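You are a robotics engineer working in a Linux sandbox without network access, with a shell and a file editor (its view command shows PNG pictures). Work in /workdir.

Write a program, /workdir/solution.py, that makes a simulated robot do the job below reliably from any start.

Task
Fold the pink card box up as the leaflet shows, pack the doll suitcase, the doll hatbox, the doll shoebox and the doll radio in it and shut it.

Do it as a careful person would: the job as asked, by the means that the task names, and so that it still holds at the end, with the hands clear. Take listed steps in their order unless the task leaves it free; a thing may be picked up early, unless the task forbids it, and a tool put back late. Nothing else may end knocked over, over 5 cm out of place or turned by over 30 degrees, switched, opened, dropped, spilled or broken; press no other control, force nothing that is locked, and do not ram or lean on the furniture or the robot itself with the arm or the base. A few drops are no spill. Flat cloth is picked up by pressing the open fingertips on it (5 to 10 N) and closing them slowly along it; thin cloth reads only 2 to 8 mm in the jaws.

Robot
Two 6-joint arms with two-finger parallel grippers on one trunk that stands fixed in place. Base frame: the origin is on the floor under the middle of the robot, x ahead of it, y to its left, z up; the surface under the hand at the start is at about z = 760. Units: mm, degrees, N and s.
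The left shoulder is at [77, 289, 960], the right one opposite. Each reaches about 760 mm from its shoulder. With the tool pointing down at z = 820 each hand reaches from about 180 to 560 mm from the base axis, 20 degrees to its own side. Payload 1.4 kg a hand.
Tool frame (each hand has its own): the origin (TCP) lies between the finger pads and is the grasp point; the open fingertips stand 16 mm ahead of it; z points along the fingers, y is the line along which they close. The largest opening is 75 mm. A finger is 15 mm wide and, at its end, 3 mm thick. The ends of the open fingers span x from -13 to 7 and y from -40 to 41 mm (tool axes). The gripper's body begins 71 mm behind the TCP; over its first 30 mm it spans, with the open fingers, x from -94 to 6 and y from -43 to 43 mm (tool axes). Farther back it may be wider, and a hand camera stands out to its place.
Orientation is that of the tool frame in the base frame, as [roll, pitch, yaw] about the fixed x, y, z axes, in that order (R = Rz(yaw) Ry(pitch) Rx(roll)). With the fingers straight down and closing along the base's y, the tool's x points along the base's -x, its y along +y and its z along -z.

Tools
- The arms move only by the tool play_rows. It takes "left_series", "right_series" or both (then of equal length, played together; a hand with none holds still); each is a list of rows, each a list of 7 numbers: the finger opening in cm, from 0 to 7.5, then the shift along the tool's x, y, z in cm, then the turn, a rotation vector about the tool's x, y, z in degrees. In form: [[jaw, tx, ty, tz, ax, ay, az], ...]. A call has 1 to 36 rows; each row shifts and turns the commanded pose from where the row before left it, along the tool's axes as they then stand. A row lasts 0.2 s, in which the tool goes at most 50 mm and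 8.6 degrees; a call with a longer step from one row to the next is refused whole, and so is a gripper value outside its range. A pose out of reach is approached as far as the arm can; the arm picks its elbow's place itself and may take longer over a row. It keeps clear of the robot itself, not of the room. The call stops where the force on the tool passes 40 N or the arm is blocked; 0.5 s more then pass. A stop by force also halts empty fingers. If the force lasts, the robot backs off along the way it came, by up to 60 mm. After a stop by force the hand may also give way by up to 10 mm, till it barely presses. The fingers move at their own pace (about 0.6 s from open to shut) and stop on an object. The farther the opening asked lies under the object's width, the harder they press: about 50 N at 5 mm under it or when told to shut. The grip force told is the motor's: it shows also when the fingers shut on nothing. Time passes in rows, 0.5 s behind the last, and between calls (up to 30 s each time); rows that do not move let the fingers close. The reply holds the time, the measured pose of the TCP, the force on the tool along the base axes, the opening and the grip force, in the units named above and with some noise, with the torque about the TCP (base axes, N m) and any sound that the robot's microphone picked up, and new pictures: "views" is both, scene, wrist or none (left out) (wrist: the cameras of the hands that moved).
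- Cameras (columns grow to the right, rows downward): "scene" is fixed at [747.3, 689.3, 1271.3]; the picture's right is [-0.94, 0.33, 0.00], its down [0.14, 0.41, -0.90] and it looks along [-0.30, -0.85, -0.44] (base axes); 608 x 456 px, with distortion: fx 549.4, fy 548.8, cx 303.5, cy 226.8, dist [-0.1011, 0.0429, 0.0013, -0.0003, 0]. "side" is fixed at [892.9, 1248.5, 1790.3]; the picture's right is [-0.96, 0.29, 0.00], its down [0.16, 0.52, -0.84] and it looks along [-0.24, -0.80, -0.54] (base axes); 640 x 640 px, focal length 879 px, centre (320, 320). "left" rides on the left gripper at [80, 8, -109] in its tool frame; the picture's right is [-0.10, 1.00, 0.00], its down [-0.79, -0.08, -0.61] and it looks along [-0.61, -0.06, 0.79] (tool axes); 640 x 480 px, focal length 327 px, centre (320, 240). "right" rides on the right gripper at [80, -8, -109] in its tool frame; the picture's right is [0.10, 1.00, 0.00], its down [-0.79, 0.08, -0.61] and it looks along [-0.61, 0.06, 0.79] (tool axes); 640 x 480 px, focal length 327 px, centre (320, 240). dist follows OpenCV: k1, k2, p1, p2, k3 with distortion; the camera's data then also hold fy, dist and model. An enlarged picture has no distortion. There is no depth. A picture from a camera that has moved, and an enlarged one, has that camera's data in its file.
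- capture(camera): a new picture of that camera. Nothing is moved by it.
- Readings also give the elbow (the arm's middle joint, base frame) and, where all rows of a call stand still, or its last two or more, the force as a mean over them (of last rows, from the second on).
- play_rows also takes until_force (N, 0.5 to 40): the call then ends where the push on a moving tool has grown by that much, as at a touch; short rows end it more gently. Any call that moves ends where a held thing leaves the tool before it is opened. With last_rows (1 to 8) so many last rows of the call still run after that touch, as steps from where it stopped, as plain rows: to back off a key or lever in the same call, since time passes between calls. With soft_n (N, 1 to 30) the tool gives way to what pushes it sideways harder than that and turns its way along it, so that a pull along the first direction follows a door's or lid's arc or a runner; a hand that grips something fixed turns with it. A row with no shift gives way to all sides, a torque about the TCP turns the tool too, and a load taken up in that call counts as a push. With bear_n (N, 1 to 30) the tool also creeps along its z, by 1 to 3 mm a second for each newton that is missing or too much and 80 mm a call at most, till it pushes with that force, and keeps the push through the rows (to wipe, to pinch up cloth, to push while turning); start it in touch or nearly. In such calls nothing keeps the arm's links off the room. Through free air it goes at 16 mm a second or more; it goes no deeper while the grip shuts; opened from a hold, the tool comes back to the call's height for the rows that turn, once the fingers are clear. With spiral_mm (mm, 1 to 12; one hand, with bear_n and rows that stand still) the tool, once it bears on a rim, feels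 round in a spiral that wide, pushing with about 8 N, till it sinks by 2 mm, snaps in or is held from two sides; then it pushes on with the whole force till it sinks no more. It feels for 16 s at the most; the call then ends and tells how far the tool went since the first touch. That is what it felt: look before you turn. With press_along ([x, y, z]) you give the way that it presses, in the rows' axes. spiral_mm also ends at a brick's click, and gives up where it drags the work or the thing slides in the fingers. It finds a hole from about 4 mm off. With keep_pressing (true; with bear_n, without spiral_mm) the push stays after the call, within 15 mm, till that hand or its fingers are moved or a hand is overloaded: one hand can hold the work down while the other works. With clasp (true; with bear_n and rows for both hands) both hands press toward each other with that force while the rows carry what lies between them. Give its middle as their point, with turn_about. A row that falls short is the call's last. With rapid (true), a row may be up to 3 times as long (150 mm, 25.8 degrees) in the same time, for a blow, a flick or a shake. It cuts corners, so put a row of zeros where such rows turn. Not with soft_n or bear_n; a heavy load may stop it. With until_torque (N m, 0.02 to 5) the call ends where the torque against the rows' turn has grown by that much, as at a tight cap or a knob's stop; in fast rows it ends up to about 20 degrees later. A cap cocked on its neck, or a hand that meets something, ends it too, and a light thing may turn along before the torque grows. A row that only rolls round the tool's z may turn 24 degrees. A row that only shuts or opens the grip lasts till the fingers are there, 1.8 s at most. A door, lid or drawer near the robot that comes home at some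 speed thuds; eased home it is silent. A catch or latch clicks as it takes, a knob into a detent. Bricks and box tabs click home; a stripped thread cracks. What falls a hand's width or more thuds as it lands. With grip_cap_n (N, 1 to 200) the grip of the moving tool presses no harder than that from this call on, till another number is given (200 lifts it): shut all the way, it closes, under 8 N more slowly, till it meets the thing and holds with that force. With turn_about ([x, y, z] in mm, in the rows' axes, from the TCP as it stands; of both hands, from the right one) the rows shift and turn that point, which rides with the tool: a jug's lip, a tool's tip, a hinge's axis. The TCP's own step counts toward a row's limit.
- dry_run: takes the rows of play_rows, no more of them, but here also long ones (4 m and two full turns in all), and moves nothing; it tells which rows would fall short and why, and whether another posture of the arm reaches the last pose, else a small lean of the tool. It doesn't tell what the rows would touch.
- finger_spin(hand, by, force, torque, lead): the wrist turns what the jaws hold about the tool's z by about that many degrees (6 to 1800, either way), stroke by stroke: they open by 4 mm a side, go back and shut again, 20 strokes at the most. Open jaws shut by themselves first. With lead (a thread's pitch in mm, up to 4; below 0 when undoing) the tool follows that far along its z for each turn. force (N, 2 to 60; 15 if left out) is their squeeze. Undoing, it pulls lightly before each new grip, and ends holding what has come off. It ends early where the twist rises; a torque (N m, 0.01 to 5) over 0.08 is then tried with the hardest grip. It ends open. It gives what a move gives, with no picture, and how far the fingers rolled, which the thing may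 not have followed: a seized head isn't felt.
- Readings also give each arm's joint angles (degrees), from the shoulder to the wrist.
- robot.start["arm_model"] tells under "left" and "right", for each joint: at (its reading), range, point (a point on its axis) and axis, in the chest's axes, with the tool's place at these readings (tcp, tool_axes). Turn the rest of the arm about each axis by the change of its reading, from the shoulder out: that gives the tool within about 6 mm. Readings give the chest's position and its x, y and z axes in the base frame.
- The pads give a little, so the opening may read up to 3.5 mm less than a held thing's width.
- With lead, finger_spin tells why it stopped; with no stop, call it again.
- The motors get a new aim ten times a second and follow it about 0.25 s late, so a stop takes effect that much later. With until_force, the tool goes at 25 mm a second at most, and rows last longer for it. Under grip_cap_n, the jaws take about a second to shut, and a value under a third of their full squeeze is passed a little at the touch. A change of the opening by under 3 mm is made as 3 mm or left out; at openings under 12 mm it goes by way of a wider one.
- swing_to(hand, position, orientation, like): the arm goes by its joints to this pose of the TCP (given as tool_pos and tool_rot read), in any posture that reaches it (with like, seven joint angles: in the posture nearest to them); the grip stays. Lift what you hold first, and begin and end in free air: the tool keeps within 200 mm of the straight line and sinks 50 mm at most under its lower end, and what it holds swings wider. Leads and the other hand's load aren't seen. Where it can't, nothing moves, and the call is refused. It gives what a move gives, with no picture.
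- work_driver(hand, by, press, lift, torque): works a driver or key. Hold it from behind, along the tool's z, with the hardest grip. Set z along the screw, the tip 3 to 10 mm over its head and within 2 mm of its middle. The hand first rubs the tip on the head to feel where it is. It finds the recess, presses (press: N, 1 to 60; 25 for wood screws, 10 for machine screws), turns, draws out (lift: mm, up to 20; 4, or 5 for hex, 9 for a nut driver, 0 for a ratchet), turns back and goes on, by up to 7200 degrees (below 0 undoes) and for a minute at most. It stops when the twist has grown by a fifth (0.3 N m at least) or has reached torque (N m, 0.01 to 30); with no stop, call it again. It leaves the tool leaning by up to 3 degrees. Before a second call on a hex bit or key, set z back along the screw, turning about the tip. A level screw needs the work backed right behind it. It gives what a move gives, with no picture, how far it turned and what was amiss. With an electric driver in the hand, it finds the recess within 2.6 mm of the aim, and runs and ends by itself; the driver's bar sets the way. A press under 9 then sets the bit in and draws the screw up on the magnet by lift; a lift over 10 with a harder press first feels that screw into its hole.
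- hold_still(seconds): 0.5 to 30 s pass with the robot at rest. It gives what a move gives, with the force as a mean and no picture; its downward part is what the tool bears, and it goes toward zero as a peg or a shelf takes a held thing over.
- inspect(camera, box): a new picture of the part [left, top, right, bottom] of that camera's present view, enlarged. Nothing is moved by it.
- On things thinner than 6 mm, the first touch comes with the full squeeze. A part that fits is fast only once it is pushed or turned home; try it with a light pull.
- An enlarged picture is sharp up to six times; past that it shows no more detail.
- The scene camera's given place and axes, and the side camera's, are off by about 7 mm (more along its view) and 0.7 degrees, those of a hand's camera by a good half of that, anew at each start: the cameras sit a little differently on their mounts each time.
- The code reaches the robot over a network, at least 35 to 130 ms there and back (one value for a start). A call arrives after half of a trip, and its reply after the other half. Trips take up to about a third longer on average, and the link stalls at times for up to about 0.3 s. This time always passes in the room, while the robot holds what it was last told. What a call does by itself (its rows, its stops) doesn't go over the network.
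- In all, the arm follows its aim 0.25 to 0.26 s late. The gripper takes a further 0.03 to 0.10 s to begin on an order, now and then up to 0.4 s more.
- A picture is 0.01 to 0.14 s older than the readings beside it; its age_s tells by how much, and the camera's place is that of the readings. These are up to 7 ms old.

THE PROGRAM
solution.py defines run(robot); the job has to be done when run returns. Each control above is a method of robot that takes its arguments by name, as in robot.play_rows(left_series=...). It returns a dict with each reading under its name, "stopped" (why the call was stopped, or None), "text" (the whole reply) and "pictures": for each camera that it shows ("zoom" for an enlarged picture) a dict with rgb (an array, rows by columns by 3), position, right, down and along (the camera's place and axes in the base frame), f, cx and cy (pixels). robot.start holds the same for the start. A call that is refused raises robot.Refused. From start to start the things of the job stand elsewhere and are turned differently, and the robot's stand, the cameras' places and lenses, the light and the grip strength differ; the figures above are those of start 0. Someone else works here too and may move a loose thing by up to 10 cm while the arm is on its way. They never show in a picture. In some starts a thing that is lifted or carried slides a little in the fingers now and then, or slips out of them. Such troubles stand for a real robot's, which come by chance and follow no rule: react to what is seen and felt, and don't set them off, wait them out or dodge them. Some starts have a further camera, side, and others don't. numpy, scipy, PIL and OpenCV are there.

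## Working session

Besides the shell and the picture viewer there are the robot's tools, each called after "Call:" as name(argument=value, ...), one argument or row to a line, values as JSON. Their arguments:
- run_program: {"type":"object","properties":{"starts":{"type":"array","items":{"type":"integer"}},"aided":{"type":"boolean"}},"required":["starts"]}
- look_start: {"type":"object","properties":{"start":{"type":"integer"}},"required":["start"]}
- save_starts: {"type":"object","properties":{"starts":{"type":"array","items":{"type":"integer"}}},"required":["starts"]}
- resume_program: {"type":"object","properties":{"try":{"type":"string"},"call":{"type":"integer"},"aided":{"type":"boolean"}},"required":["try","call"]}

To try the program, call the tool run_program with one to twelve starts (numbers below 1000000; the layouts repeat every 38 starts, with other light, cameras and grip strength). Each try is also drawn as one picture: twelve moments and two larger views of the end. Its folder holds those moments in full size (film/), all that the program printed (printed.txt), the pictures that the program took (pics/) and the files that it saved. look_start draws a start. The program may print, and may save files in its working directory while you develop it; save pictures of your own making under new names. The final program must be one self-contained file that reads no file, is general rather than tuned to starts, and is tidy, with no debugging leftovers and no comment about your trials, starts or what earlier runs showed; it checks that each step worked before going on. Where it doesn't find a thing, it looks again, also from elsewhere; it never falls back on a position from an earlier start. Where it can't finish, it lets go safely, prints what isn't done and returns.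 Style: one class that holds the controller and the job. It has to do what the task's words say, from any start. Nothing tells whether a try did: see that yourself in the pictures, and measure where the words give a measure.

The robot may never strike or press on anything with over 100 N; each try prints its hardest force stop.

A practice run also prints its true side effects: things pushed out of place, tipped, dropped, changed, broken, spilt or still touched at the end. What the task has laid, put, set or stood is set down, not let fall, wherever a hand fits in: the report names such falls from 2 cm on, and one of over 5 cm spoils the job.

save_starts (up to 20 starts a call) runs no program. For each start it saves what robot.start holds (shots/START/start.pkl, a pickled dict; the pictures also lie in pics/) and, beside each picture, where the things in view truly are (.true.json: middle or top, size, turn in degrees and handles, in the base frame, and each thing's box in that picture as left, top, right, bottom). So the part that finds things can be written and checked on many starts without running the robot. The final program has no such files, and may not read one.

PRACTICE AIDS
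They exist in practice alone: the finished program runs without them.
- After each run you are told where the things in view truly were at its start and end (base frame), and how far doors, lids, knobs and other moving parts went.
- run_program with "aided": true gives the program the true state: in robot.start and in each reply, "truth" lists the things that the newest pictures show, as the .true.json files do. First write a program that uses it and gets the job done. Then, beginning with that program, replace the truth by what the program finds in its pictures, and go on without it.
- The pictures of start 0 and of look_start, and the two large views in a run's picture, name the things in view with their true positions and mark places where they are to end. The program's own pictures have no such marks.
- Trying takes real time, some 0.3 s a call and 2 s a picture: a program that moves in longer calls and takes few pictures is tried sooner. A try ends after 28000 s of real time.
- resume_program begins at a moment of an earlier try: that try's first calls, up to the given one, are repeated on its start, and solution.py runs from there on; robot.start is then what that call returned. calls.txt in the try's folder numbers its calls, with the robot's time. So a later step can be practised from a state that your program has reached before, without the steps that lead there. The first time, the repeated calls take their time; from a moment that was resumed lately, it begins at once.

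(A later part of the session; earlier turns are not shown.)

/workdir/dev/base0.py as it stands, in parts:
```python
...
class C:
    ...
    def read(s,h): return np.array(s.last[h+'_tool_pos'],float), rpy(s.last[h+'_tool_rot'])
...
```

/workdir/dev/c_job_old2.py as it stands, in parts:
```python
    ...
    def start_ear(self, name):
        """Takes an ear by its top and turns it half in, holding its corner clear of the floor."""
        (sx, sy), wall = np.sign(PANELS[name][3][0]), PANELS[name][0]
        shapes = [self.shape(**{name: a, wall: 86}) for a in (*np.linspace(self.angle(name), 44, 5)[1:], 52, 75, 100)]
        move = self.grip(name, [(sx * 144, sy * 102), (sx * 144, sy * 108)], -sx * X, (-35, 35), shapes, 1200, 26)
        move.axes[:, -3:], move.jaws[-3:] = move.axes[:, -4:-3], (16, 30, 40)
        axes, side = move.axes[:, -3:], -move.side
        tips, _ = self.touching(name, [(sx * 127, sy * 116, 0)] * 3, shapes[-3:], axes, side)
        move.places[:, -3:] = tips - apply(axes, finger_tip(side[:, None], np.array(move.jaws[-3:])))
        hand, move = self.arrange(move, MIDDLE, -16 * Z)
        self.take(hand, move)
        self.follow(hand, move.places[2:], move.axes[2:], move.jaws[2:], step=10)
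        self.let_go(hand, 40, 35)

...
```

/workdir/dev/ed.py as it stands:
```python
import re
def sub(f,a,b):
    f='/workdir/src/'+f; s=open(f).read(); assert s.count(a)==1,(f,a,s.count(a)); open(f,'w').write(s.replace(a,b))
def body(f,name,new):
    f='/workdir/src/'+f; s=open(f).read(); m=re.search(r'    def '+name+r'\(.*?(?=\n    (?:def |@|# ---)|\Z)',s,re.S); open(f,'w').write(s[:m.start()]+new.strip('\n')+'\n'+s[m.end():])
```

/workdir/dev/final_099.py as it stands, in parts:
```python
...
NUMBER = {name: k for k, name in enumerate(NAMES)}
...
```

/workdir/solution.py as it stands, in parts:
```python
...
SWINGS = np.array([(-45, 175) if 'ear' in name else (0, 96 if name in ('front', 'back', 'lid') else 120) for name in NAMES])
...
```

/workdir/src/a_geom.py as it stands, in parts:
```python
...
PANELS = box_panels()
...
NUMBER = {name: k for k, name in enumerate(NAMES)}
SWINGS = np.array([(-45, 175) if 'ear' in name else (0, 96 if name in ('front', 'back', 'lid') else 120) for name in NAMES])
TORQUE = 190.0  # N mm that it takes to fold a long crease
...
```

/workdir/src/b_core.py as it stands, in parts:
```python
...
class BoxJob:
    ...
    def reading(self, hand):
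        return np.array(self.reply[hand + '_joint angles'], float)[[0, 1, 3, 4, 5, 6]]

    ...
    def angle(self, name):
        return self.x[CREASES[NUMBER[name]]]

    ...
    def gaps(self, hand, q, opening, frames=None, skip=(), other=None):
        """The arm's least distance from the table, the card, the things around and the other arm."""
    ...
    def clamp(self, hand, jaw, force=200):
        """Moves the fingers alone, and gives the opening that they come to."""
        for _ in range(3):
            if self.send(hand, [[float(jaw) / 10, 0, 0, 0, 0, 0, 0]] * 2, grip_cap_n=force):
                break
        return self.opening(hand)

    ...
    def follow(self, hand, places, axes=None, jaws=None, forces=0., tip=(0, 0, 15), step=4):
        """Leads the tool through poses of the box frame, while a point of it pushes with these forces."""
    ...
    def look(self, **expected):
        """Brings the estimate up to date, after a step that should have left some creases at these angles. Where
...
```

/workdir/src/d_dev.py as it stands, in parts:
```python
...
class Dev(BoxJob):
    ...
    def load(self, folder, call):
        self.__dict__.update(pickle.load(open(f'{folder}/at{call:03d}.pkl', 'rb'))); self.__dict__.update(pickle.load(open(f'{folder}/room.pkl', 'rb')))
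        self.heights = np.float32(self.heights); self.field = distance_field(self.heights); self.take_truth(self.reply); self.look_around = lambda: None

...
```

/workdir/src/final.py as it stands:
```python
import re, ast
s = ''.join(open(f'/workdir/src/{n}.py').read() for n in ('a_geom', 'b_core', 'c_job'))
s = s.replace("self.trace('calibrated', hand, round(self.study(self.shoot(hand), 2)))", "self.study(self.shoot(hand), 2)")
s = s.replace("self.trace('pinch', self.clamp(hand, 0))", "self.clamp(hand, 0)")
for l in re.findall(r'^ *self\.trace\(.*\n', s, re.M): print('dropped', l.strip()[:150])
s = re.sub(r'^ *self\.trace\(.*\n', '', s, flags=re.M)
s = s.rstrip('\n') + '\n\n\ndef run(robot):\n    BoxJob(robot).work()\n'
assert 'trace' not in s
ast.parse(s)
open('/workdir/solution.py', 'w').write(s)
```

```bash
cd /workdir; sed -n 160,186p src/c_job.py; sed -n 292,376p src/c_job.py; sed -n 1015,1125p src/c_job.py
```

```text
            else:
                for (hand, _, jaw), way in zip(order, ways):
                    self.travel(hand, way, jaw)
                return
        raise Trouble('the arms find no free way')

    def pin(self, hold, press):
        """Presses the box on the table with a force."""
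        hand, place, tip = hold.hand, hold.places[1], hold.tip
        if not self.hold:
            place = place + self.lead(hand, [place + 9 * Z], [0 * Z], tip) * [1, 1, .5]
            self.follow(hand, [place - Z] * 3, forces=[-2 * Z, press * Z * .6, press], tip=tip, step=6)
        if np.linalg.norm(self.force[hand] - press) > 1:
            self.follow(hand, self.tool(hand, self.goal[hand])[0], forces=press, tip=tip)
        self.hold, hold.press = hold, press
        if self.point(hand, tip)[2] < hold.spot[2] - 14 + .7 * press[2]:
            raise Trouble('the fingers slipped off the wall')

    def unpin(self):
        hold, self.hold = self.hold, None
        if hold:
            place = self.tool(hold.hand, self.goal[hold.hand])[0]
            self.follow(hold.hand, [place, place + 33 * Z], tip=hold.tip, step=9)

    # ------------------------------------------------------------ folding

    def upright(self, across, lean, pitch=35, count=1500):
    def take(self, hand, move, force=200):
        self.follow(hand, move.places[1], move.axes[1], step=7)
        return self.clamp(hand, 0, force)

    def let_go(self, hand, opening=36, way=45):
        place, axes = self.tool(hand, self.goal[hand])
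        self.clamp(hand, opening)
        self.follow(hand, place - way * axes[:, 2], step=8)

    def ajar_moves(self, name, tries):
        """Moves that bend a crease of flat card: the rest of the blank is tipped up by a wall that stands while
        the panel is held down, or a fingertip lifts the panel's edge."""
        (region, walls), top, moves = TIPPING[name], min(46 + 6 * tries, 64), []
        shapes = [self.shape(name, **{name: a}) for a in np.linspace(0, top, 5)[1:]]
        for move in [self.grip(wall, shapes, 45) for wall in walls if self.angle(wall) > 70]:
            lever = np.linalg.norm(move.places[:, 3] - move.places[:, 2], axis=1) / np.radians(top / 4)
            moves.append(varied(move, name=name, region=region, press=-22 * Z, action=self.tip, lever=lever,
                                merit=move.merit - .15 * np.maximum(min(100, lever.max()) - lever, 0)))
        if name in STROKES and (name.startswith('side') or tries > 1):
            move = self.edge_stroke(name, 45)
            push = -min(3 + .3 * tries, 3.6) * TORQUE / move.length * move.out
            moves.append(varied(move, action=self.lift_edge, merit=move.merit - 12, loads={1: push, -1: push}, press=-.5 * push - 31 * Z))
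        return moves

    def tip(self, hand, move):
        self.take(hand, move)
        self.follow(hand, move.places[2:], move.axes[2:], forces=(.5 + TORQUE / move.lever) * unit(np.diff(move.places[1:], axis=0)), step=6)
        self.follow(hand, move.places[-2:0:-1], move.axes[-2:0:-1], step=8)
        self.let_go(hand)
        self.unpin()

    def set_ajar(self, moves, _):
        """Bends a panel's crease so far that it stays off the table."""
        hand, move = self.arrange(moves)
        move.action(hand, move)
        self.look(**{move.name: 10})

    def touching(self, name, spots, shapes, axes, side=0):
        """Where a fingertip is when its finger just touches a panel's outer face, over these spots of the panel and
        in these shapes, and the points of the panel that it touches. Side names the finger, or is 0 for both."""
        balls, k = hand_balls(0), NUMBER[name]
        finger = balls[(balls[:, 3] == 0) & (balls[:, 2] > -46), :3] - TIP
        mine = np.outer(np.broadcast_to(side, len(axes)), finger[:, 1]) >= 0
        axes, tips, contacts = np.broadcast_to(axes, (len(axes), len(shapes), 3, 3)), [], []
        for i, ((x, y, gap), (turns, shifts)) in enumerate(zip(spots, shapes)):
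            flat = finger @ np.swapaxes(axes[:, i], 1, 2) @ turns[k] + [x, y, 0]
            first = np.where((outside(name, flat) < 0) & mine, flat[..., 2], -99).argmax(1)
            contacts.append(flat[np.arange(len(flat)), first])
            tips.append(turns[k] @ [x, y, 0] + shifts[k] - np.outer(contacts[-1][:, 2] + gap, turns[k][:, 2]))
        return np.stack(tips, 1), np.stack(contacts, 1)

    def ear_move(self, name):
        """A move that swings an ear in and pinches it on its side. Unless the other ear props the side, it is
        pushed near its foot, or the side would tip in and the ear's corner catch on the floor."""
        (sx, sy), wall, start = np.sign(PANELS[name][3][0]), PANELS[name][0], min(self.angle(name), 70)
        propped = max(self.angle(ear + name[-1]) for ear in ('ear', 'rear') if ear != name[:-1]) > 70
        angles = np.r_[start, start, [a for a in (-20, 5, 30, 55, 80, 105, 130, 155, 180) if a > start + 5]]
        heights = np.interp(angles, [80, 130], [28 if propped else 18, 33])
        spots = np.c_[sx * (96.5 + heights), sy * np.interp(angles, [55, 130], [112, 104]), np.r_[12, 12, 0 * angles[3:], -6]]
        shapes = [self.shape(**{name: a, wall: np.interp(a, [30, 105], [88, 92])}) for a in angles]
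        axes, side, merit = self.upright(-sx * X, (0, 0), 45, 2000)
        twist = self.random.uniform(-1, 1, (len(axes), 3)) * [20, 25, 50] * self.random.random((len(axes), 1))
        axes = turn(twist[:, None] * np.interp(angles, [30, 105], [1, 0])[:, None]) @ axes[:, None]
        tips, contacts = self.touching(name, spots, shapes, axes, side)
        high, far = (abs(contacts[..., :2]) - [96.5, 68.3]).T
        tipping = (high / np.maximum(far, 1))[(angles > 0) & (angles < 100)].mean(0)
        merit = .6 * merit - (4 if propped else 20) * tipping - .02 * np.linalg.norm(twist, axis=1)
        jaws = np.clip(98 - sx * tips[..., 0] + np.interp(angles, [30, 55, 80, 180], [-50, -20, 12, -4]), 0, 75)
        places = tips - apply(axes, finger_tip(side[:, None], jaws))
        places[:, 0] += (68 - heights[0]) * Z
        forces = 2 * np.c_[-sx * cos(angles), -sy * sin(angles), 0 * angles] * (angles < 170)[:, None]
        return SimpleNamespace(places=places, axes=axes, openings=jaws, jaws=np.median(jaws, 0), shapes=shapes, merit=merit,
                               touch=(wall,), skip=(name,), forces=forces, name=name, propped=propped,
                               region=np.add(((-70, -75), (70, 75)), (0, 25 * sy)).tolist(), press=-20 * Z)

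    def fold_ear(self, moves, _):
        """Folds an ear so far that it springs back to square."""
        hand, move = self.arrange(moves)
        self.follow(hand, move.places[1], move.axes[1], move.openings[1], step=9)
        self.follow(hand, move.places[2:], move.axes[2:], move.openings[2:], move.forces[2:], step=6)
        place = move.places[-1] * [0, 1, 1] + np.sign(move.places[-1, 0]) * (89 if move.propped else 96) * X
        self.follow(hand, [place, place + 36 * Z], jaws=12, step=6)
        self.look(**{move.name: 90})

    def steer(self, hand, move, keys):
    def steps(self):
        """The job, in groups of steps. The steps of a group may be taken in any order, unless one needs another."""
        def task(name, done, moves, action, needs=None, **after):
            return SimpleNamespace(name=name, done=done, moves=moves, action=action, needs=needs, after=after, tries=0, passed=False)

        def fold(name, least, rest, moves, action, title='', **more):
            def done():
                slack = 3 if name.startswith('wing') and not title and self.angle('back') < 12 else least / 4
                step.passed = self.angle(name) >= least - slack * step.passed
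                return step.passed or any(map(self.packed, self.items))

            step = task(name + title, done, lambda job: moves(job, step.tries), action, name + ' ajar' if not title else None, **{name: rest}, **more)
            return step

        def ajar(name):
            return fold(name, 4.5, 10, lambda job, tries: job.ajar_moves(name, tries), self.set_ajar, ' ajar')

        def pack(name):
            def done():
                neat = self.packed(name, 5) and name not in self.fallen
                step.passed = self.packed(name) and (neat or step.passed or step.tries > 5 or not self.pack_moves(name))
                return step.passed

            step = task(name, done, lambda job: job.pack_moves(name),
                        lambda moves, _: (self.rake if moves and hasattr(moves[0], 'way') else self.carry)(moves))
            return step

        sides = [fold(name, 76, 90, lambda job, _, name=name: [job.edge_stroke(name, 176, 32)], self.fold_flat) for name in ('sideL', 'sideR')]
        ears = [fold(name, 78, 90, lambda job, _, name=name: [job.ear_move(name)], self.fold_ear) for name in ('rearL', 'rearR', 'earL', 'earR')]
        roll = task('front wall', lambda: self.clicks > 1 and self.angle('front') > 75, lambda job: [job.tab_move() if job.angle('front') > 80 else job.roll_move()],
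                    self.roll_front, 'front ajar', front=90, top=81, inner=99)
        wings = [fold(name, 86, 95, lambda job, _, name=name: [job.edge_stroke(name, 176, 15, 8)], self.fold_flat) for name in ('wingL', 'wingR')]
        flap = fold('flap', 42, 55, lambda job, tries: [job.edge_stroke('flap', min(108 + 8 * tries, 156))], self.fold_flat)
        back = task('back wall', lambda: self.angle('back') > (12 if self.angle('lid') < 42 else 73), lambda job: job.back_moves(),
                    self.break_back, back=28, lid=2)
        lid = task('lid', lambda: self.angle('back') + self.angle('lid') > 175,
                   lambda job: [job.press_move() if job.angle('back') + job.angle('lid') > 165 else job.lid_move()],
                   lambda moves, tries: (self.shut_lid if hasattr(moves[0], 'sequel') else self.press_lid)(moves, tries), back=90, lid=90)
        return [sides + [ajar('sideL'), ajar('sideR')], ears, [ajar('front'), roll],
                wings + [flap, ajar('wingL'), ajar('wingR'), ajar('flap')], [back], [pack(name) for name in ITEMS], [lid]]

    def advance(self, groups):
        """Takes a step of the first group, or moves the box so that one can be taken."""
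        for step in 3 * sorted(groups[0], key=lambda step: step.tries):
            if step.tries == 12:
                raise GivenUp(f'the {step.name} did not come right')
            with suppress(OutOfReach):
                self.trace('STEP', step.name)
                self.unsure = list(step.after)
                step.action(step.moves(self), step.tries)
                step.tries += 1
                if step.done():
                    self.failed = {hand: [] for hand in SIDE}
                return
        self.unsure = []
        self.make_room(groups)

    def withdraw(self):
        """Lets go and lifts the hands off the work."""
        hold, self.hold = self.hold, None
        for hand in sorted(SIDE, key=lambda hand: bool(hold) and hand == hold.hand):
            if self.tool(hand)[0][2] < 90 or self.clearance(hand, self.reading(hand), self.opening(hand), skip=('arm',)) < 3:
                with suppress(Stopped):
                    self.follow(hand, self.stay(hand))
                    place, axes = self.tool(hand)
                    if self.opening(hand) > 2:
                        self.clamp(hand, min(self.opening(hand) + 18, 75))
                    self.follow(hand, [place + 12 * (Z - axes[:, 2]), place + 60 * Z - 25 * axes[:, 2]], step=7)

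    def work(self):
        """Takes the steps until all are done. One that has come undone is taken again. A call that the robot refuses,
        or a search that is left with no candidates, counts as a trouble too."""
        def to_do():
            left = [[step for step in group if not step.done()] for group in groups]
            names = [step.name for group in left for step in group]
            return [part for group in left for later in (False, True) if (part := [step for step in group if (step.needs in names) == later])]

        groups, troubles, upset, setbacks = [], 0, False, (Trouble, self.robot.Refused, ValueError, IndexError)
        try:
            self.look_around()
            groups = self.steps()
            for _ in range(120):
                try:
                    if upset:
                        self.withdraw()
                        self.look(**{name: self.angle(name) for name in self.unsure})
                        upset = False
                    if not to_do():
                        break
                    self.advance(to_do())
                except setbacks as trouble:
                    print(trouble)
                    troubles, upset = troubles + (.3 if isinstance(trouble, Moved) else 1), True
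                    if troubles > 16:
                        raise GivenUp('too much goes wrong') from trouble
        except (GivenUp, *setbacks) as trouble:
            print(trouble)
            with suppress(*setbacks):
                self.withdraw()
        with suppress(*setbacks):
            self.unpin()
            self.bring({hand: (PARK, 75) for hand in SIDE})
        left = [step.name for group in to_do() for step in group] if groups else ['everything']
        print('not done: ' + ', '.join(left) if left else 'the box is folded, packed and shut')
```

```bash
cd /workdir; sed -n 450,640p src/b_core.py; sed -n 800,900p src/b_core.py
```

```text
    def gaps(self, hand, q, opening, frames=None, skip=(), other=None):
        """The arm's least distance from the table, the card, the things around and the other arm."""
        centres, radii = self.arm_balls(hand, q, opening)
        fingers, radii = radii == 0, radii + LOOSE
        gaps = self.card_gaps(centres, radii, frames or panel_frames(self.angles()), skip)
        axes, origin = self.box_frame()
        world = centres @ axes.T + origin
        around = self.field[cells(world)] - radii
        gaps['room'] = around[..., ~fingers if 'low things' in skip else slice(None)].min(-1)
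        low = world[..., 2] - radii < TABLE + 60
        for name in self.items.keys() - set(skip):
            gaps[name] = np.full(low.shape, 35.)
            gaps[name][low] = self.item_gap(name, world[low]) - np.broadcast_to(radii, low.shape)[low]
            gaps[name] = gaps[name].min(-1)
        if 'arm' not in skip:
            other = (self.reading(OTHER[hand]), self.jaw[OTHER[hand]]) if other is None else other
            gaps['arm'] = self.apart(hand, q, opening, *other)
        return gaps

    def apart(self, hand, q, opening, other_q, other_opening):
        """The least distance between the arms."""
        (mine, radii), (theirs, _) = self.arm_balls(hand, q, opening), self.arm_balls(OTHER[hand], other_q, other_opening)
        big = (radii > 0) | (np.arange(len(radii)) % 9 == 0)
        mine, theirs, radii = np.float32(mine[..., big, :]), np.float32(theirs[..., big, :]), np.float32(radii + LOOSE)[big]
        squares = (mine ** 2).sum(-1)[..., None] + (theirs ** 2).sum(-1)[..., None, :] - 2 * mine @ np.swapaxes(theirs, -1, -2)
        return (np.sqrt(np.maximum(squares, 0)) - radii[:, None] - radii).min((-1, -2))

    def beam_gap(self, hand, q):
        """The arm's least distance from the robot's beam."""
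        centres, radii = self.arm_balls(hand, q, 0)
        centres = in_room(self.x[None, BOX], centres)[0]
        return (np.linalg.norm(centres - np.clip(centres, *BEAM), axis=-1) - radii).min(-1)

    def clearance(self, hand, q, opening, **options):
        return np.min(list(self.gaps(hand, q, opening, **options).values()), 0)

    def raised(self, hand, q, opening, other):
        """Joint readings straight above these, as far up as it takes to get well clear."""
        place, axes = self.tool(hand, q)
        above, room = self.joints(hand, place + np.outer(range(0, 71, 10), Z), axes[None].repeat(8, 0))
        above[0], room[0] = q, 9
        clear = self.clearance(hand, above, opening, other=other)
        return above[(np.cumprod((room > 4) & (clear > min(clear[0] - 2, 8))) * (99 + np.minimum(clear, 30) - .2 * np.arange(8))).argmax()]

    def way_between(self, hand, start, end, opening, margin, other, tries):
        """Joint readings of a free way from start to end, through as few stops as can be found."""
        def free(a, b):
            q = np.linspace(a, b, int(abs(b - a).max() / 2.5) + 2)
            ease = np.minimum(abs(q - start).max(1) / 2 + ends[0], abs(q - end).max(1) / 2 + ends[1])
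            return (self.clearance(hand, q, opening, other=other) >= np.minimum(margin, ease)).all()

        ends = self.clearance(hand, np.array([start, end]), opening, other=other) - 1
        if free(start, end):
            return [end]
        trees = [[[start]], [[end]]]
        for count in range(tries):
            tree, facing = trees[count % 2], trees[1 - count % 2]
            branch = tree[self.random.integers(len(tree))]
            stop = branch[-1] + self.random.random() * .5 * (facing[0][0] - branch[-1]) + \
                self.random.random() * (self.random.normal(size=6) * [10, 8, 12, 20, 20, 30] - [0, 15, 0, 0, 0, 0])
            stop = np.clip(stop, LIMITS[:, 0] + 6, LIMITS[:, 1] - 6)
            if inverse(hand, *forward(hand, stop))[1] < 3 or abs(inverse(hand, *forward(hand, stop))[0] - stop).max() > .1 \
                    or not free(branch[-1], stop):
                continue
            tree.append(branch + [stop])
            for rest in sorted(facing, key=lambda b: len(b) * 30 + abs(b[-1] - stop).max())[:3]:
                if free(stop, rest[-1]):
                    way = tree[-1] + rest[::-1]
                    return (way[::-1] if count % 2 else way)[1:]
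        return None

    # ------------------------------------------------------------ moving

    def rows(self, hand, goals, jaws, extra):
        """Rows that lead the joints through these readings, with an allowance for their friction, and each row's goal."""
        rows, numbers, last, (old_place, old_axes) = [], [], self.goal[hand], self.aim[hand]
        for i, (goal, jaw) in enumerate(zip(goals, jaws)):
            order = goal + self.drag[hand] * np.clip((goal - last) / .06, -1, 1) + extra[i]
            place, axes = forward(hand, np.clip(order, *(LIMITS + [1, -1]).T))
            swing = turn_of(old_axes.T @ axes)
            count = int(max(np.linalg.norm(place - old_place) / 48, np.linalg.norm(swing) / 8.4)) + 1
            for j in range(count):
                shift = (old_axes @ turn(swing * j / count)).T @ (place - old_place) / count
                rows.append([float(v) for v in (np.clip(jaw, 0, 75) / 10, *shift / 10, *swing / count)])
            numbers += [i] * count
            last, old_place, old_axes = goal, place, axes
        return rows, numbers

    def play(self, hand, goals, jaws, extra=0., resumes=3):
        """Moves a hand as far as its rows are in reach. It goes on if card merely slips out between open fingers."""
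        jaws, extra = np.broadcast_to(jaws, len(goals)), np.broadcast_to(extra, (len(goals), 6))
        rows, numbers = self.rows(hand, goals, jaws, extra)
        for first in range(0, len(rows), 36):
            part = rows[first:first + 36]
            short = re.search(r'fall short: rows? (\d+).*', self.robot.dry_run(**{hand + '_series': part})['text'])
            part = part[:int(short[1]) - 1] if short else part
            if part and not self.send(hand, part):
                slip = re.search(r'row (\d+).*left the tool', self.reply['stopped'])
                done = slip and numbers[first + min(int(slip[1]), len(part)) - 1]
                if not (slip and resumes and jaws[done] > 3):
                    raise Stopped(f"the {hand} arm was stopped: {self.reply['stopped']}")
                if self.hold and self.hold.hand != hand:
                    self.pin(self.hold, self.hold.press)
                return self.play(hand, goals[done:], jaws[done:], extra[done:], resumes - 1)
            if short:
                self.stay(hand)
                raise Stopped(f'the {hand} arm would {short[0]}')
        self.goal[hand] = goals[-1]

    def send(self, hand, rows, **options):
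        """Plays rows and tells whether they ran to their end."""
        self.reply = self.robot.play_rows(**{hand + '_series': rows}, **options)
        self.clicks += self.reply['text'].count('click')
        for row in np.array(rows):
            place, axes = self.aim[hand]
            self.aim[hand], self.jaw[hand] = (place + 10 * axes @ row[1:4], axes @ turn(row[4:])), 10 * row[0]
        return self.heed_stop()

    def heed_stop(self):
        """After a stop, both hands rest where they have got to. Tells whether the last move ran to its end."""
        for hand in SIDE if self.reply['stopped'] else ():
            self.stay(hand)
            self.aim[hand] = forward(hand, self.reading(hand))
        return not self.reply['stopped']

    def stay(self, hand):
        """Takes the pose that a hand has got to as its goal, with no push, and gives its place."""
        self.goal[hand], self.force[hand] = self.reading(hand), 0 * Z
        return self.tool(hand)[0]

    def clamp(self, hand, jaw, force=200):
        """Moves the fingers alone, and gives the opening that they come to."""
        for _ in range(3):
            if self.send(hand, [[float(jaw) / 10, 0, 0, 0, 0, 0, 0]] * 2, grip_cap_n=force):
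                break
        return self.opening(hand)

    def travel(self, hand, way, jaw):
        """Takes a hand through free air, by way of these joint readings. Its fingers move once they are clear."""
        stops, goals = [self.reading(hand), *way], []
        for a, b in zip(stops[:-1], stops[1:]):
            if goals and np.array_equal(a, b):
                continue
            places, axes = forward(hand, np.linspace(a, b, 9))
            length = np.linalg.norm(np.diff(places, axis=0), axis=1).max() * 8
            swing = np.linalg.norm(turn_of(np.swapaxes(axes[:-1], 1, 2) @ axes[1:]), axis=1).max() * 8
            count = int(max(length / 34, swing / 6)) + 2
            share = np.linspace(0, 1, count + 1)[1:, None]
            goals += list(a + (b - a) * (share - .1 * sin(360 * share)))
        clear = np.min([self.clearance(hand, np.array(goals), opening) for opening in np.linspace(jaw, self.jaw[hand], 3)], 0)
        self.play(hand, goals, np.where(np.arange(len(goals)) < np.argmax(clear >= min(clear.max(), 10)), self.jaw[hand], jaw))
        if shift_by(hand, goals[-1], self.reading(hand) - goals[-1]) > 9:
            self.aim_anew(hand)

    def aim_anew(self, hand):
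        """Sends a hand to its goal by its pose, since rows that fall a little short leave its aim off unnoticed."""
        place, axes = forward(hand, self.goal[hand])
        self.trace('RESYNC', hand, self.reading(hand) - self.goal[hand], self.reply[OTHER[hand] + '_contact_force'])
        with suppress(self.robot.Refused):
            self.reply = self.robot.swing_to(hand=hand, position=place.tolist(), like=np.insert(self.goal[hand], 2, 0).tolist(),
                                             orientation=Rotation.from_matrix(axes).as_euler('xyz', degrees=True).tolist())
            self.aim[hand] = place, axes
            self.trace('RESYNC', self.reply['stopped'], self.reading(hand) - self.goal[hand], self.reply[OTHER[hand] + '_contact_force'])
            self.heed_stop()

    def push(self, hand, q, force, tip=(0, 0, 15)):
        """What to add to joint readings so that a point of the tool pushes with a force (box frame)."""
        place, axes = forward(hand, q)
        lever = jacobian(hand, q, (place + axes @ np.array(tip, float))[..., None, :])
        return np.degrees(apply(lever, np.asarray(force, float) @ self.arm_frame(hand)[0]) / STIFFNESS)

    def follow(self, hand, places, axes=None, jaws=None, forces=0., tip=(0, 0, 15), step=4):
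        """Leads the tool through poses of the box frame, while a point of it pushes with these forces."""
        places = np.reshape(places, (-1, 3))
        last = (*self.tool(hand, self.goal[hand]), self.jaw[hand], self.force[hand])
        keys = zip(places, np.broadcast_to(last[1] if axes is None else axes, (len(places), 3, 3)),
                   np.broadcast_to(last[2] if jaws is None else jaws, len(places)), np.broadcast_to(forces, places.shape))
        path = []
        for key in keys:
            swing = turn_of(key[1] @ last[1].T)
            length = max(np.linalg.norm(key[0] - last[0]), 1.5 * np.linalg.norm(swing), abs(key[2] - last[2]) / 2)
            for u in np.linspace(0, 1, int(max(length / step, np.linalg.norm(key[3] - last[3]) / 4)) + 2)[1:]:
                path.append([turn(u * swing) @ last[1] if i == 1 else last[i] + u * (key[i] - last[i]) for i in range(4)])
            last = key
        places, axes, jaws, forces = map(np.array, zip(*path))
        goals = self.joints(hand, places, axes)[0]
        extra = self.push(hand, goals, forces, tip)
        self.play(hand, goals, jaws, extra * GIVE / np.maximum(shift_by(hand, goals, extra), GIVE)[:, None])
        self.force[hand] = forces[-1]

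    def leans(self, most=60, count=6000):
    def update(self, pictures, names, others):
        """Fits the box's pose and the named creases to pictures, and other creases that clearly differ. Tells how
        well the pictures bear out the whole, and which creases are in doubt or come as a surprise."""
        views, creases, old = [self.edge_view(picture) for picture in pictures], [NUMBER[name] for name in names], self.angles()
        self.doubt(BOX, [1, 1, .4])
        self.doubt(CREASES[[NUMBER[name] for name in others]], 1)
        self.forget(CREASES[creases], 4)
        self.locate(views, ~CARRIED[:, creases].any(1))
        if len(names) > 1:
            self.scan(views, names, 2)
        margins = {name: self.scan(views, [name], 2 if {*names} & {*carriers(name)} else 7) for name in NAMES if name in (*names, *others)}
        quality = self.locate(views, CARRIED[:, 0] | True)
        for picture in pictures:
            self.study(picture)
        doubtful = [name for name, k in zip(names, CREASES[creases]) if margins[name] < 5 or self.P[k, k] > 2 ** 2]
        return quality, doubtful or [name for name in others if name not in names and abs(self.angles() - old)[NUMBER[name]] > 20][:2]

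    def idle_hands(self):
        """The hands that press on nothing."""
        return [hand for hand in SIDE if np.linalg.norm(self.force[hand]) < 3]

    def snapshots(self):
        """Pictures from the fixed cameras and the idle hands."""
        return [self.close_up(name) for name in self.fixed] + [self.shoot(hand) for hand in self.idle_hands()]

    def vantage(self, names, pictures):
        """A picture from a new place, where a free hand sees best how some creases stand."""
        panels = CARRIED[:, [NUMBER[name] for name in names]].any(1)
        rows, best = EDGES[panels[EDGES[:, 0].astype(int)]], (0,)
        points = card_points(self.shape())[panels[CARD[:, 0].astype(int)]]
        points = points[::len(points) // 8 + 1]
        for picture in {picture['name']: picture for picture in pictures if picture['name'] in SIDE}.values():
            hand, other = picture['name'], OTHER[picture['name']]
            q, axes, eyes = self.lookouts(hand, points.mean(0) + [-200, -200, 90], points.mean(0) + [200, 200, 220], 30)
            centres, radii = self.arm_balls(other, self.reading(other), self.opening(other))
            rays = unit(points - eyes[:, None])[:, :, None]
            hidden = (np.linalg.norm(np.cross(centres[radii > 0] - eyes[:, None, None], rays), axis=-1) < radii[radii > 0] + 10).any(-1)
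            merit = (self.in_sight(axes, eyes, points) & ~hidden).mean(1) ** 2 * np.exp(-np.linalg.norm(q - self.reading(hand), axis=1) / 200)
            for old in pictures:
                merit *= 1 - np.exp(-((eyes - self.camera(old, self.x)[1]) ** 2).sum(1) / 80 ** 2)
            keep = np.argsort(-merit)[:100]
            keep = keep[self.clearance(hand, q[keep], self.jaw[hand]) > 25]
            (_, at, _, across, seen), (_, moved, *_) = (
                edge_pixels(picture, axes[keep], eyes[keep], self.shape(**{name: self.angle(name) + step for name in names}), rows,
                            np.ones(picture['rgb'].shape[:2], bool)) for step in (0, 1))
            merit = merit[keep] * (seen * np.minimum(abs(((moved - at) * across).sum(-1)), 1.2)).sum(1)
            if merit.max(initial=0) > best[0]:
                best = merit.max(), hand, q[keep[merit.argmax()]]
        if not best[0]:
            self.unpin()
            return self.survey(1) if len(self.idle_hands()) == 2 else []
        self.bring({best[1]: (best[2], self.jaw[best[1]])})
        return [self.shoot(best[1])]

    def guess_lid(self, pictures):
        """Takes the lid to stand as the card's outline in pictures suggests."""
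        views, flap = [self.edge_view(picture) for picture in pictures], self.angle('flap') if self.angle('flap') < 75 else 55
        states = [self.angles(back=back, lid=lid, flap=88 if lid > 75 else flap)
                  for back, lid in ((0, 0), (30, 2), (45, 20), (50, 42), (68, 55), (88, 62), (88, 78), (88, 93))]
        self.x[CREASES] = max(states, key=lambda angles: climb(lambda pose: self.card_cover(views, pose, angles), self.x[BOX], [6, 6, 3], 0)[0])

    def look(self, **expected):
        """Brings the estimate up to date, after a step that should have left some creases at these angles. Where
        the pictures leave a doubt, more are taken from elsewhere."""
        seated = SEATED if self.clicks > 1 else {}
        self.x[CREASES] = self.angles(**{**expected, **seated})
        fast = (*seated, *('rearL', 'rearR', 'wingL', 'wingR', 'flap') * any(map(self.packed, self.items)))
        names, others = [name for name in expected if name not in fast], [name for name in NAMES[1:] if name not in fast]
        pictures, before, quality = self.snapshots(), self.supposing(), 1
        for count, least in enumerate((.2, .1, 0, 0)):
            self.x, self.P, self.items = before.x.copy(), before.P.copy(), dict(before.items)
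            if count > 1 and quality < 0:
                self.shift_box(max(self.find_box(pictures)[0], key=lambda pose: (count == 2) * cos(pose[2] - self.x[2])))
                self.forget(BOX, [6, 6, 2])
            if 'lid' in names:
                self.guess_lid(pictures)
            quality, doubtful = self.update(pictures, names, others)
            if quality > least and (not doubtful or count > 1):
                return
            if quality > least:
                pictures += self.vantage(doubtful, pictures)
            elif count < 3:
                self.unpin()
                pictures += self.survey(1 + count)
        raise Trouble("the box isn't to be made out")
```

```bash
cd /workdir; ls runs | tail -60 | tr '\n' ' '; echo; f=$(ls -d runs/09[5-8]_* | head -1); echo $f; grep -n -B3 -A3 "STEP rearR" $f/printed.txt | cut -c1-420 | head -30; cat src/e19.py | head -60
```

```text
089_start243 089_start244 089_start247 089_start248 089_start249 089_start250 089_start258 089_start261 090_start266 090_start269 090_start278 090_start280 090_start282 090_start283 090_start284 090_start286 090_start294 090_start299 090_start301 091_start400 091_start401 091_start402 091_start403 091_start404 091_start405 091_start406 091_start407 091_start408 091_start409 091_start410 092_start402 093_start402 094_start411 094_start412 094_start413 094_start414 094_start415 094_start416 094_start417 094_start418 094_start419 094_start420 094_start421 096_start413 097_start413 098_start237 098_start249 098_start413 099_start422 099_start423 099_start424 099_start425 099_start426 099_start427 099_start428 099_start429 099_start430 099_start431 099_start432 100_start423 
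runs/096_start413


def run(robot):
    Dev(robot).go()
```

```bash
cd /workdir; sed -n 770,799p src/b_core.py; sed -n 243,263p src/c_job.py; sed -n 144,165p src/c_job.py
```

```text
    def scan(self, views, names, inertia):
        """Takes the angles of some creases that the views bear out best, if that is by more than the inertia.
        Tells by how much they beat quite different ones."""
        creases, unexplained = [NUMBER[name] for name in names], []
        panels, (least, most), old = CARRIED[:, creases].any(1), SWINGS[creases].T, self.angles()
        reach = np.where([name in ('back', 'lid') for name in names], 30, 360)
        least = np.maximum(least, old[creases] - reach)
        most = np.minimum(np.where([name in self.bent for name in names], most, 30), old[creases] + reach)
        for view in views:
            _, at, _, _, seen = edge_pixels(view.picture, *self.camera(view.picture, self.x), self.shape(), EDGES, view.free)
            taken, at = np.zeros(view.free.shape), at[seen & ~panels[EDGES[:, 0].astype(int)]].astype(int)
            taken[at[:, 1], at[:, 0]] = 1
            unexplained.append(varied(view, free=view.free & (grown(taken, view.slack + 2) == 0)))
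        tried, scores = np.zeros((0, len(NAMES))), np.zeros(0)
        for spread in (0, 7, 3) if len(names) > 1 else (0,):
            if spread:
                angles = tried[np.argsort(-scores)[:20]].repeat(15, 0)
                angles[:, creases] = np.clip(angles[:, creases] + self.random.normal(0, spread, (300, len(names))), least, most)
            else:
                shares = np.array(list(product(np.linspace(0, 1, (60, 24, 10)[len(names) - 1]), repeat=len(names))))
                angles = np.tile(old, (len(shares) + 1, 1))
                angles[1:, creases] = least + shares * (most - least)
            tried = np.r_[tried, angles]
            scores = np.r_[scores, support(unexplained, np.tile(self.x[BOX], (len(angles), 1)), angles, panels)[0]]
        best = (scores + inertia * np.exp(-((tried - old) ** 2).sum(1) / 12 ** 2) + (np.arange(len(tried)) == 0)).argmax()
        if best:
            self.forget(CREASES[creases], 4)
        self.x[CREASES] = tried[best]
        return scores[best] - scores[abs(tried - tried[best]).max(1) > 20].max(initial=-99)

    def fold_flat(self, moves, _):
        """Pushes a panel that is ajar up and over, and lets it come back."""
        hand, move = self.arrange(moves)
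        force, tip = TORQUE / move.length, move.tips[6]
        self.follow(hand, move.places[1] - [0 * Z, Z], move.axes[1], forces=[0 * Z, -Z], tip=tip, step=6)
        inward = force * np.interp(move.angles, [15, 45, 80, 135], [2.1, 1.8, 1.1, 1])
        upward = force * np.interp(move.angles, [0, 15, 40, 90, 135], [0, .45, .4, 0, -1.3])
        forces, rest = np.outer(upward, Z) - np.outer(inward, move.out), self.angle(move.name)
        if rest > 30:
            forces *= np.clip((move.angles - rest) / (.6 * rest + 30), .1, 1)[:, None]
        if move.squash:
            self.follow(hand, move.places[2:11], jaws=move.jaws[2:11], forces=forces[:9], tip=tip, step=3)
            with suppress(Stopped):
                self.squash(hand, move)
        else:
            self.follow(hand, move.places[2:6], jaws=move.jaws[2:6], forces=forces[:4], tip=tip, step=3)
            self.lead(hand, move.places[6:], .7 * forces[4:], tip, move.jaws[6:])
        clear = move.places[8] + move.back * move.out
        self.follow(hand, [*move.places[:7:-1], clear, clear + 30 * Z], move.axes[1], tip=tip, step=7)
        self.look(**{move.name: 90 if move.squash else 55})

    def bring(self, ends, margin=10):
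        """Takes the hands to their joint readings and openings, one after the other, parking one if it is in the way."""
        orders = [[(hand, *ends[hand]) for hand in order] for order in permutations(ends)]
        parked = {hand: (hand, PARK, self.jaw[hand]) for hand in ends}
        orders += [[parked[order[-1][0]], *order] for order in orders] + \
                  [[parked[step[0]] for step in order] + order for order in orders if len(order) > 1]
        for (more, tries), order in product(((12, 0), (12, 60), (0, 60), (0, 400)), orders):
            state, ways = {hand: (self.reading(hand), self.opening(hand)) for hand in SIDE}, []
            for hand, end, jaw in order:
                opening, other = max(jaw, state[hand][1]), state[OTHER[hand]]
                up, down = (self.raised(hand, q, opening, other) for q in (state[hand][0], end))
                way = self.apart(hand, end, opening, *other) > 3 and self.way_between(hand, up, down, opening, margin + more, other, tries)
                if not way:
                    break
                state[hand] = end, jaw
                ways.append([up, *way, end])
            else:
                for (hand, _, jaw), way in zip(order, ways):
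                    self.travel(hand, way, jaw)
                return
        raise Trouble('the arms find no free way')
```

```bash
cd /workdir; sed -n 1,200p runs/090_start266/printed.txt | grep -n -A4 -B4 "STEP rear\|STEP ear" | cut -c1-330 | head -50; grep -n "bent" src/*.py | cut -c1-220
```

```text
src/a_geom.py:237:AJAR = 63  # the lid's angle while its flap is bent in
src/b_core.py:46:        self.failed, self.unsure, self.bent = {hand: [] for hand in SIDE}, [], set()
src/b_core.py:777:        most = np.minimum(np.where([name in self.bent for name in names], most, 30), old[creases] + reach)
src/c_job.py:121:        self.bent.update(self.unsure)
src/d_dev.py:89:            pickle.dump(dict(x=self.x, P=self.P, names=names, others=others, items=self.items, clicks=self.clicks, bent=self.bent, pics=[slim(p) for p in pictures], true=self.true_angles(), tb=self.tb() i
src/d_dev.py:124:        keep = {k: getattr(self, k) for k in ('x', 'P', 'aim', 'goal', 'jaw', 'items', 'calls', 'tr', 'force', 'hold', 'tb0', 'white', 'clicks', 'looks', 'fallen', 'bent', 'home') if hasattr(self, k)}
```

```bash
cd /workdir; grep -n -A3 -B5 "rearR" runs/090_start266/printed.txt | cut -c1-300 | head -40; ls runs/090_start266
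```

```text
at1011.pkl
at1054.pkl
at1091.pkl
at1130.pkl
at176.pkl
at207.pkl
at246.pkl
at276.pkl
at317.pkl
at344.pkl
at358.pkl
at383.pkl
at406.pkl
at436.pkl
at468.pkl
at501.pkl
at560.pkl
at596.pkl
at626.pkl
at707.pkl
at746.pkl
at775.pkl
at815.pkl
at860.pkl
at941.pkl
at968.pkl
calls.txt
film
film.png
log.txt
look001.pkl
look002.pkl
look003.pkl
look004.pkl
look005.pkl
look006.pkl
look007.pkl
look008.pkl
look009.pkl
look010.pkl
look011.pkl
look012.pkl
look013.pkl
look014.pkl
look015.pkl
look016.pkl
look017.pkl
look018.pkl
look019.pkl
look020.pkl
look021.pkl
look022.pkl
look023.pkl
look024.pkl
look025.pkl
look026.pkl
look027.pkl
look028.pkl
look029.pkl
look030.pkl
look031.pkl
look032.pkl
look033.pkl
look034.pkl
look035.pkl
look036.pkl
look037.pkl
look038.pkl
look039.pkl
look040.pkl
look041.pkl
look042.pkl
look043.pkl
look044.pkl
look045.pkl
look046.pkl
look047.pkl
look048.pkl
look049.pkl
look050.pkl
look051.pkl
look052.pkl
look053.pkl
look054.pkl
look055.pkl
look056.pkl
look057.pkl
look058.pkl
look059.pkl
look060.pkl
look061.pkl
look062.pkl
look063.pkl
look064.pkl
look065.pkl
pics
printed.txt
room.pkl
solution.py
spot1011.pkl
spot1016.pkl
spot1019.pkl
spot1054.pkl
spot1061.pkl
spot1064.pkl
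spot1091.pkl
spot1096.pkl
spot1099.pkl
spot1130.pkl
spot979.pkl
spot982.pkl
survey.pkl
sv00.pkl
sv01.pkl
sv02.pkl
sv03.pkl
sv04.pkl
sv05.pkl
sv06.pkl
sv07.pkl
sv08.pkl
sv09.pkl
sv10.pkl
sv11.pkl
sv12.pkl
sv13.pkl
sv14.pkl
sv15.pkl
```

```bash
cd /workdir; timeout 100 python - <<'E'
import pickle,glob,sys,numpy as np
sys.path.insert(0,'dev')
import importlib.util
spec=importlib.util.spec_from_file_location('f','dev/final_099.py'); f=importlib.util.module_from_spec(spec); spec.loader.exec_module(f)
E=[f.NUMBER[n] for n in ('rearL','rearR','earL','earR')]
for d in sorted(glob.glob('runs/090_start*'))[:9]:
    out=[]
    for p in sorted(glob.glob(d+'/look0[0-2]*.pkl')):
        try: L=pickle.load(open(p,'rb'))
        except Exception as e: continue
        if any('ear' in n for n in L['names']):
            est=L['x'][f.CREASES][E]; tr=L['true']
            tr=np.array([tr[n] for n in ('rearL','rearR','earL','earR')]) if isinstance(tr,dict) else np.array(tr)[E] if tr is not None else None
            out.append((np.round(est).astype(int).tolist(), None if tr is None else np.round(tr).astype(int).tolist()))
            break
    print(d,out)
E
```

```text
runs/090_start266 [([90, -42, -40, -43], [4, -43, -40, -43])]
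runs/090_start269 [([-42, 90, -42, -42], [-42, 94, -42, -42])]
runs/090_start278 [([90, -42, -42, -43], [93, -43, -42, -43])]
runs/090_start280 [([90, 26, -42, 8], [93, -43, -42, -43])]
runs/090_start282 [([-43, 90, -42, -42], [-43, 93, -42, -42])]
runs/090_start283 [([90, -19, -38, -24], [93, -19, -38, -23])]
runs/090_start284 [([90, -31, -42, -36], [92, -32, -42, -36])]
runs/090_start286 [([-41, -41, -42, -42], [-42, 95, -42, -42])]
runs/090_start294 [([90, -42, -39, -43], [93, -43, -41, -43])]
```

```bash
cd /workdir/dev; python - <<'E'
from ed import sub
sub('c_job.py', """        self.follow(hand, [place, place + 36 * Z], jaws=12, step=6)
        self.look(**{move.name: 90})""", """        self.follow(hand, [place, place + 36 * Z], jaws=12, step=6)
        self.clamp(hand, 36 if self.gaps(hand, self.reading(hand), 36)['arm'] > 10 else 28)
        self.look(**{move.name: 90})""")
sub('c_job.py', '''"""Folds an ear so far that it springs back to square."""''', '''"""Folds an ear so far that it springs back to square. The fingers open above it, lest it stay wedged in them."""''')
sub('c_job.py', """        (sx, sy), wall, start = np.sign(PANELS[name][3][0]), PANELS[name][0], min(self.angle(name), 70)
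""", """        (sx, sy), wall = np.sign(PANELS[name][3][0]), PANELS[name][0]
        start = min(self.angle(name), 70 if self.angle(name) > 35 else -42)
""")
sub('c_job.py', "[a for a in (-20, 5, 30, 55, 80, 105, 130, 155, 180) if a > start + 5]", "[a for a in (-50, -20, 5, 30, 55, 80, 105, 130, 155, 180) if a > start + 5]")
sub('a_geom.py', "(-45, 175) if 'ear' in name", "(-90, 175) if 'ear' in name")
sub('b_core.py', """        least = np.maximum(least, old[creases] - reach)
        most = np.minimum(np.where([name in self.bent for name in names], most, 30), old[creases] + reach)
""", """        bent = [name in self.bent for name in names]
        least = np.maximum(np.where(bent, least, np.maximum(least, -45)), old[creases] - reach)
        most = np.minimum(np.where(bent, most, 30), old[creases] + reach)
""")
E
cd ../src && python final.py; cd ..; cp solution.py dev/final_101.py; diff dev/final_099.py solution.py; python -c "import ast;ast.parse(open('solution.py').read())"; sed -n 116,143p src/c_job.py; cat dev/off.py | head -30
```

```text
dropped self.trace('settle', [(round(a), j.x[BOX], ''.join(n[0] for n in names)) for a, j, names in trials])
dropped self.trace('RESYNC', hand, self.reading(hand) - self.goal[hand], self.reply[OTHER[hand] + '_contact_force'])
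dropped self.trace('RESYNC', self.reply['stopped'], self.reading(hand) - self.goal[hand], self.reply[OTHER[hand] + '_contact_force'])
dropped self.trace('miss', miss)
dropped self.trace('share', share)
dropped self.trace('stand', round(atan2(-y, z)), self.point(hand, move.heel), self.point(hand, move.toe))
dropped self.trace('likeness', tilt, round(likeness(before, view.image, view.free & (view.card > 0)), 2))
dropped self.trace('STEP', step.name)
234c234
< SWINGS = np.array([(-45, 175) if 'ear' in name else (0, 96 if name in ('front', 'back', 'lid') else 120) for name in NAMES])
---
> SWINGS = np.array([(-90, 175) if 'ear' in name else (0, 96 if name in ('front', 'back', 'lid') else 120) for name in NAMES])
1370,1371c1370,1372
<         least = np.maximum(least, old[creases] - reach)
<         most = np.minimum(np.where([name in self.bent for name in names], most, 30), old[creases] + reach)
---
>         bent = [name in self.bent for name in names]
>         least = np.maximum(np.where(bent, least, np.maximum(least, -45)), old[creases] - reach)
>         most = np.minimum(np.where(bent, most, 30), old[creases] + reach)
1823c1824,1825
<         (sx, sy), wall, start = np.sign(PANELS[name][3][0]), PANELS[name][0], min(self.angle(name), 70)
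---
>         (sx, sy), wall = np.sign(PANELS[name][3][0]), PANELS[name][0]
>         start = min(self.angle(name), 70 if self.angle(name) > 35 else -42)
1825c1827
<         angles = np.r_[start, start, [a for a in (-20, 5, 30, 55, 80, 105, 130, 155, 180) if a > start + 5]]
---
>         angles = np.r_[start, start, [a for a in (-50, -20, 5, 30, 55, 80, 105, 130, 155, 180) if a > start + 5]]
1845c1847
<         """Folds an ear so far that it springs back to square."""
---
>         """Folds an ear so far that it springs back to square. The fingers open above it, lest it stay wedged in them."""
1850a1853
>         self.clamp(hand, 36 if self.gaps(hand, self.reading(hand), 36)['arm'] > 10 else 28)
    def arrange(self, moves):
        """Chooses a hand and a variant among some moves, holds the box with the other hand if the move asks for
        that, and brings the hand to the move's first pose."""
        hand, move, q, hold = self.choose(moves)
        self.failed[hand].append(q[1])
        self.bent.update(self.unsure)
        ends, other = {hand: (q[0], move.jaws[0])}, OTHER[hand]
        if hold is None or hold is not self.hold:
            self.unpin()
            if hold:
                ends[hold.hand] = self.joints(hold.hand, hold.places[0], hold.axes[0])[0], 0
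                self.failed[hold.hand].append(ends[hold.hand][0])
            elif self.apart(hand, q, 75, self.reading(other), 75).min() < 25 or \
                    min(self.clearance(other, self.reading(other), 75, frames=shape, skip=('arm',)) for shape in move.shapes) < 30:
                ends[other] = PARK, self.jaw[other]
        self.bring(ends)
        self.confirm(*self.unsure)
        if hold:
            self.pin(hold, move.press)
        return hand, move

    def confirm(self, *names):
        """Makes sure that the box and these of its creases are still as they were when a move was planned."""
        pose, angles = self.x[BOX], self.angles()
        quality, _ = self.update(self.snapshots(), [], names)
        if quality < 0 or (abs(self.x[BOX] - pose) > [9, 9, 4]).any() or abs(self.angles() - angles).max() > 12:
            raise Moved("the box isn't as it was")

"""offline dry run: ideal robot, no physics"""
from lib import *
import _all,sys,time,inspect,traceback
class Ideal:
    Refused=KeyError
    def __init__(s,st):
        s.start=st; s.q={h:np.array(st[h+'_joint angles'])[[0,1,3,4,5,6]] for h in SIDE}; s.w={h:75. for h in SIDE}; s.n=0; s.t=0; s.held={h:0 for h in SIDE}
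    def dry_run(s,**k): return {"text":"every row is in reach"}
    def play_rows(s,left_series=None,right_series=None,**k):
        r={'stopped':None,'text':''}; s.n+=1; s.t+=.6+.2*len(left_series or right_series)
        for h,rows in (('left',left_series),('right',right_series)):
            for row in rows or []:
                if row[0]*10>s.held[h]: s.held[h]=0
                s.w[h]=max(row[0]*10,s.held[h])
            s.q[h]=s.c.pending.get(h,s.c.goal[h])
            r[h+'_joint angles']=np.insert(s.q[h],2,0); r[h+'_grip_width']=s.w[h]; r[h+'_contact_force']=[0,0,0]
        return r
class Off(BoxJob):
    verbose=True
    def __init__(c,s):
        d=start(s); r=Ideal(d); super().__init__(r); r.c=c; c.s=s; c.log=[]
        t=truth(s)['pink card box']; c.x[BOX]=[*t['centre'][:2],t['yaw']]
        h,c.table,c.items=pickle.load(open(f'/workdir/dev/real/{s}.pkl' if os.path.exists(f'/workdir/dev/real/{s}.pkl') else f'/workdir/dev/maps/{s}.pkl','rb')); c.field=distance_field(h); c.h=c.heights=h; c.home=np.mean([p[:2] for p in c.items.values()],0)
        c.t0=time.time()
    def say(c,*a):
        c.log.append(' '.join(map(str,a)))
        if c.verbose: print(*a,flush=True)
    def trace(c,*a):
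        if a[0]=='STEP': c.step=a[1]
    def look_around(c):
```

```bash
cd /workdir; cmp solution.py dev/final_101.py && echo same; diff dev/final_099.py solution.py | grep -c '^>' ; python - <<'E'
import importlib.util
spec=importlib.util.spec_from_file_location('f','solution.py'); f=importlib.util.module_from_spec(spec); spec.loader.exec_module(f); print('loads', f.SWINGS[f.NUMBER['earL']])
E
ls runs | tail -3
```

```text
same
9
loads [-90 175]
099_start431
099_start432
100_start423
```

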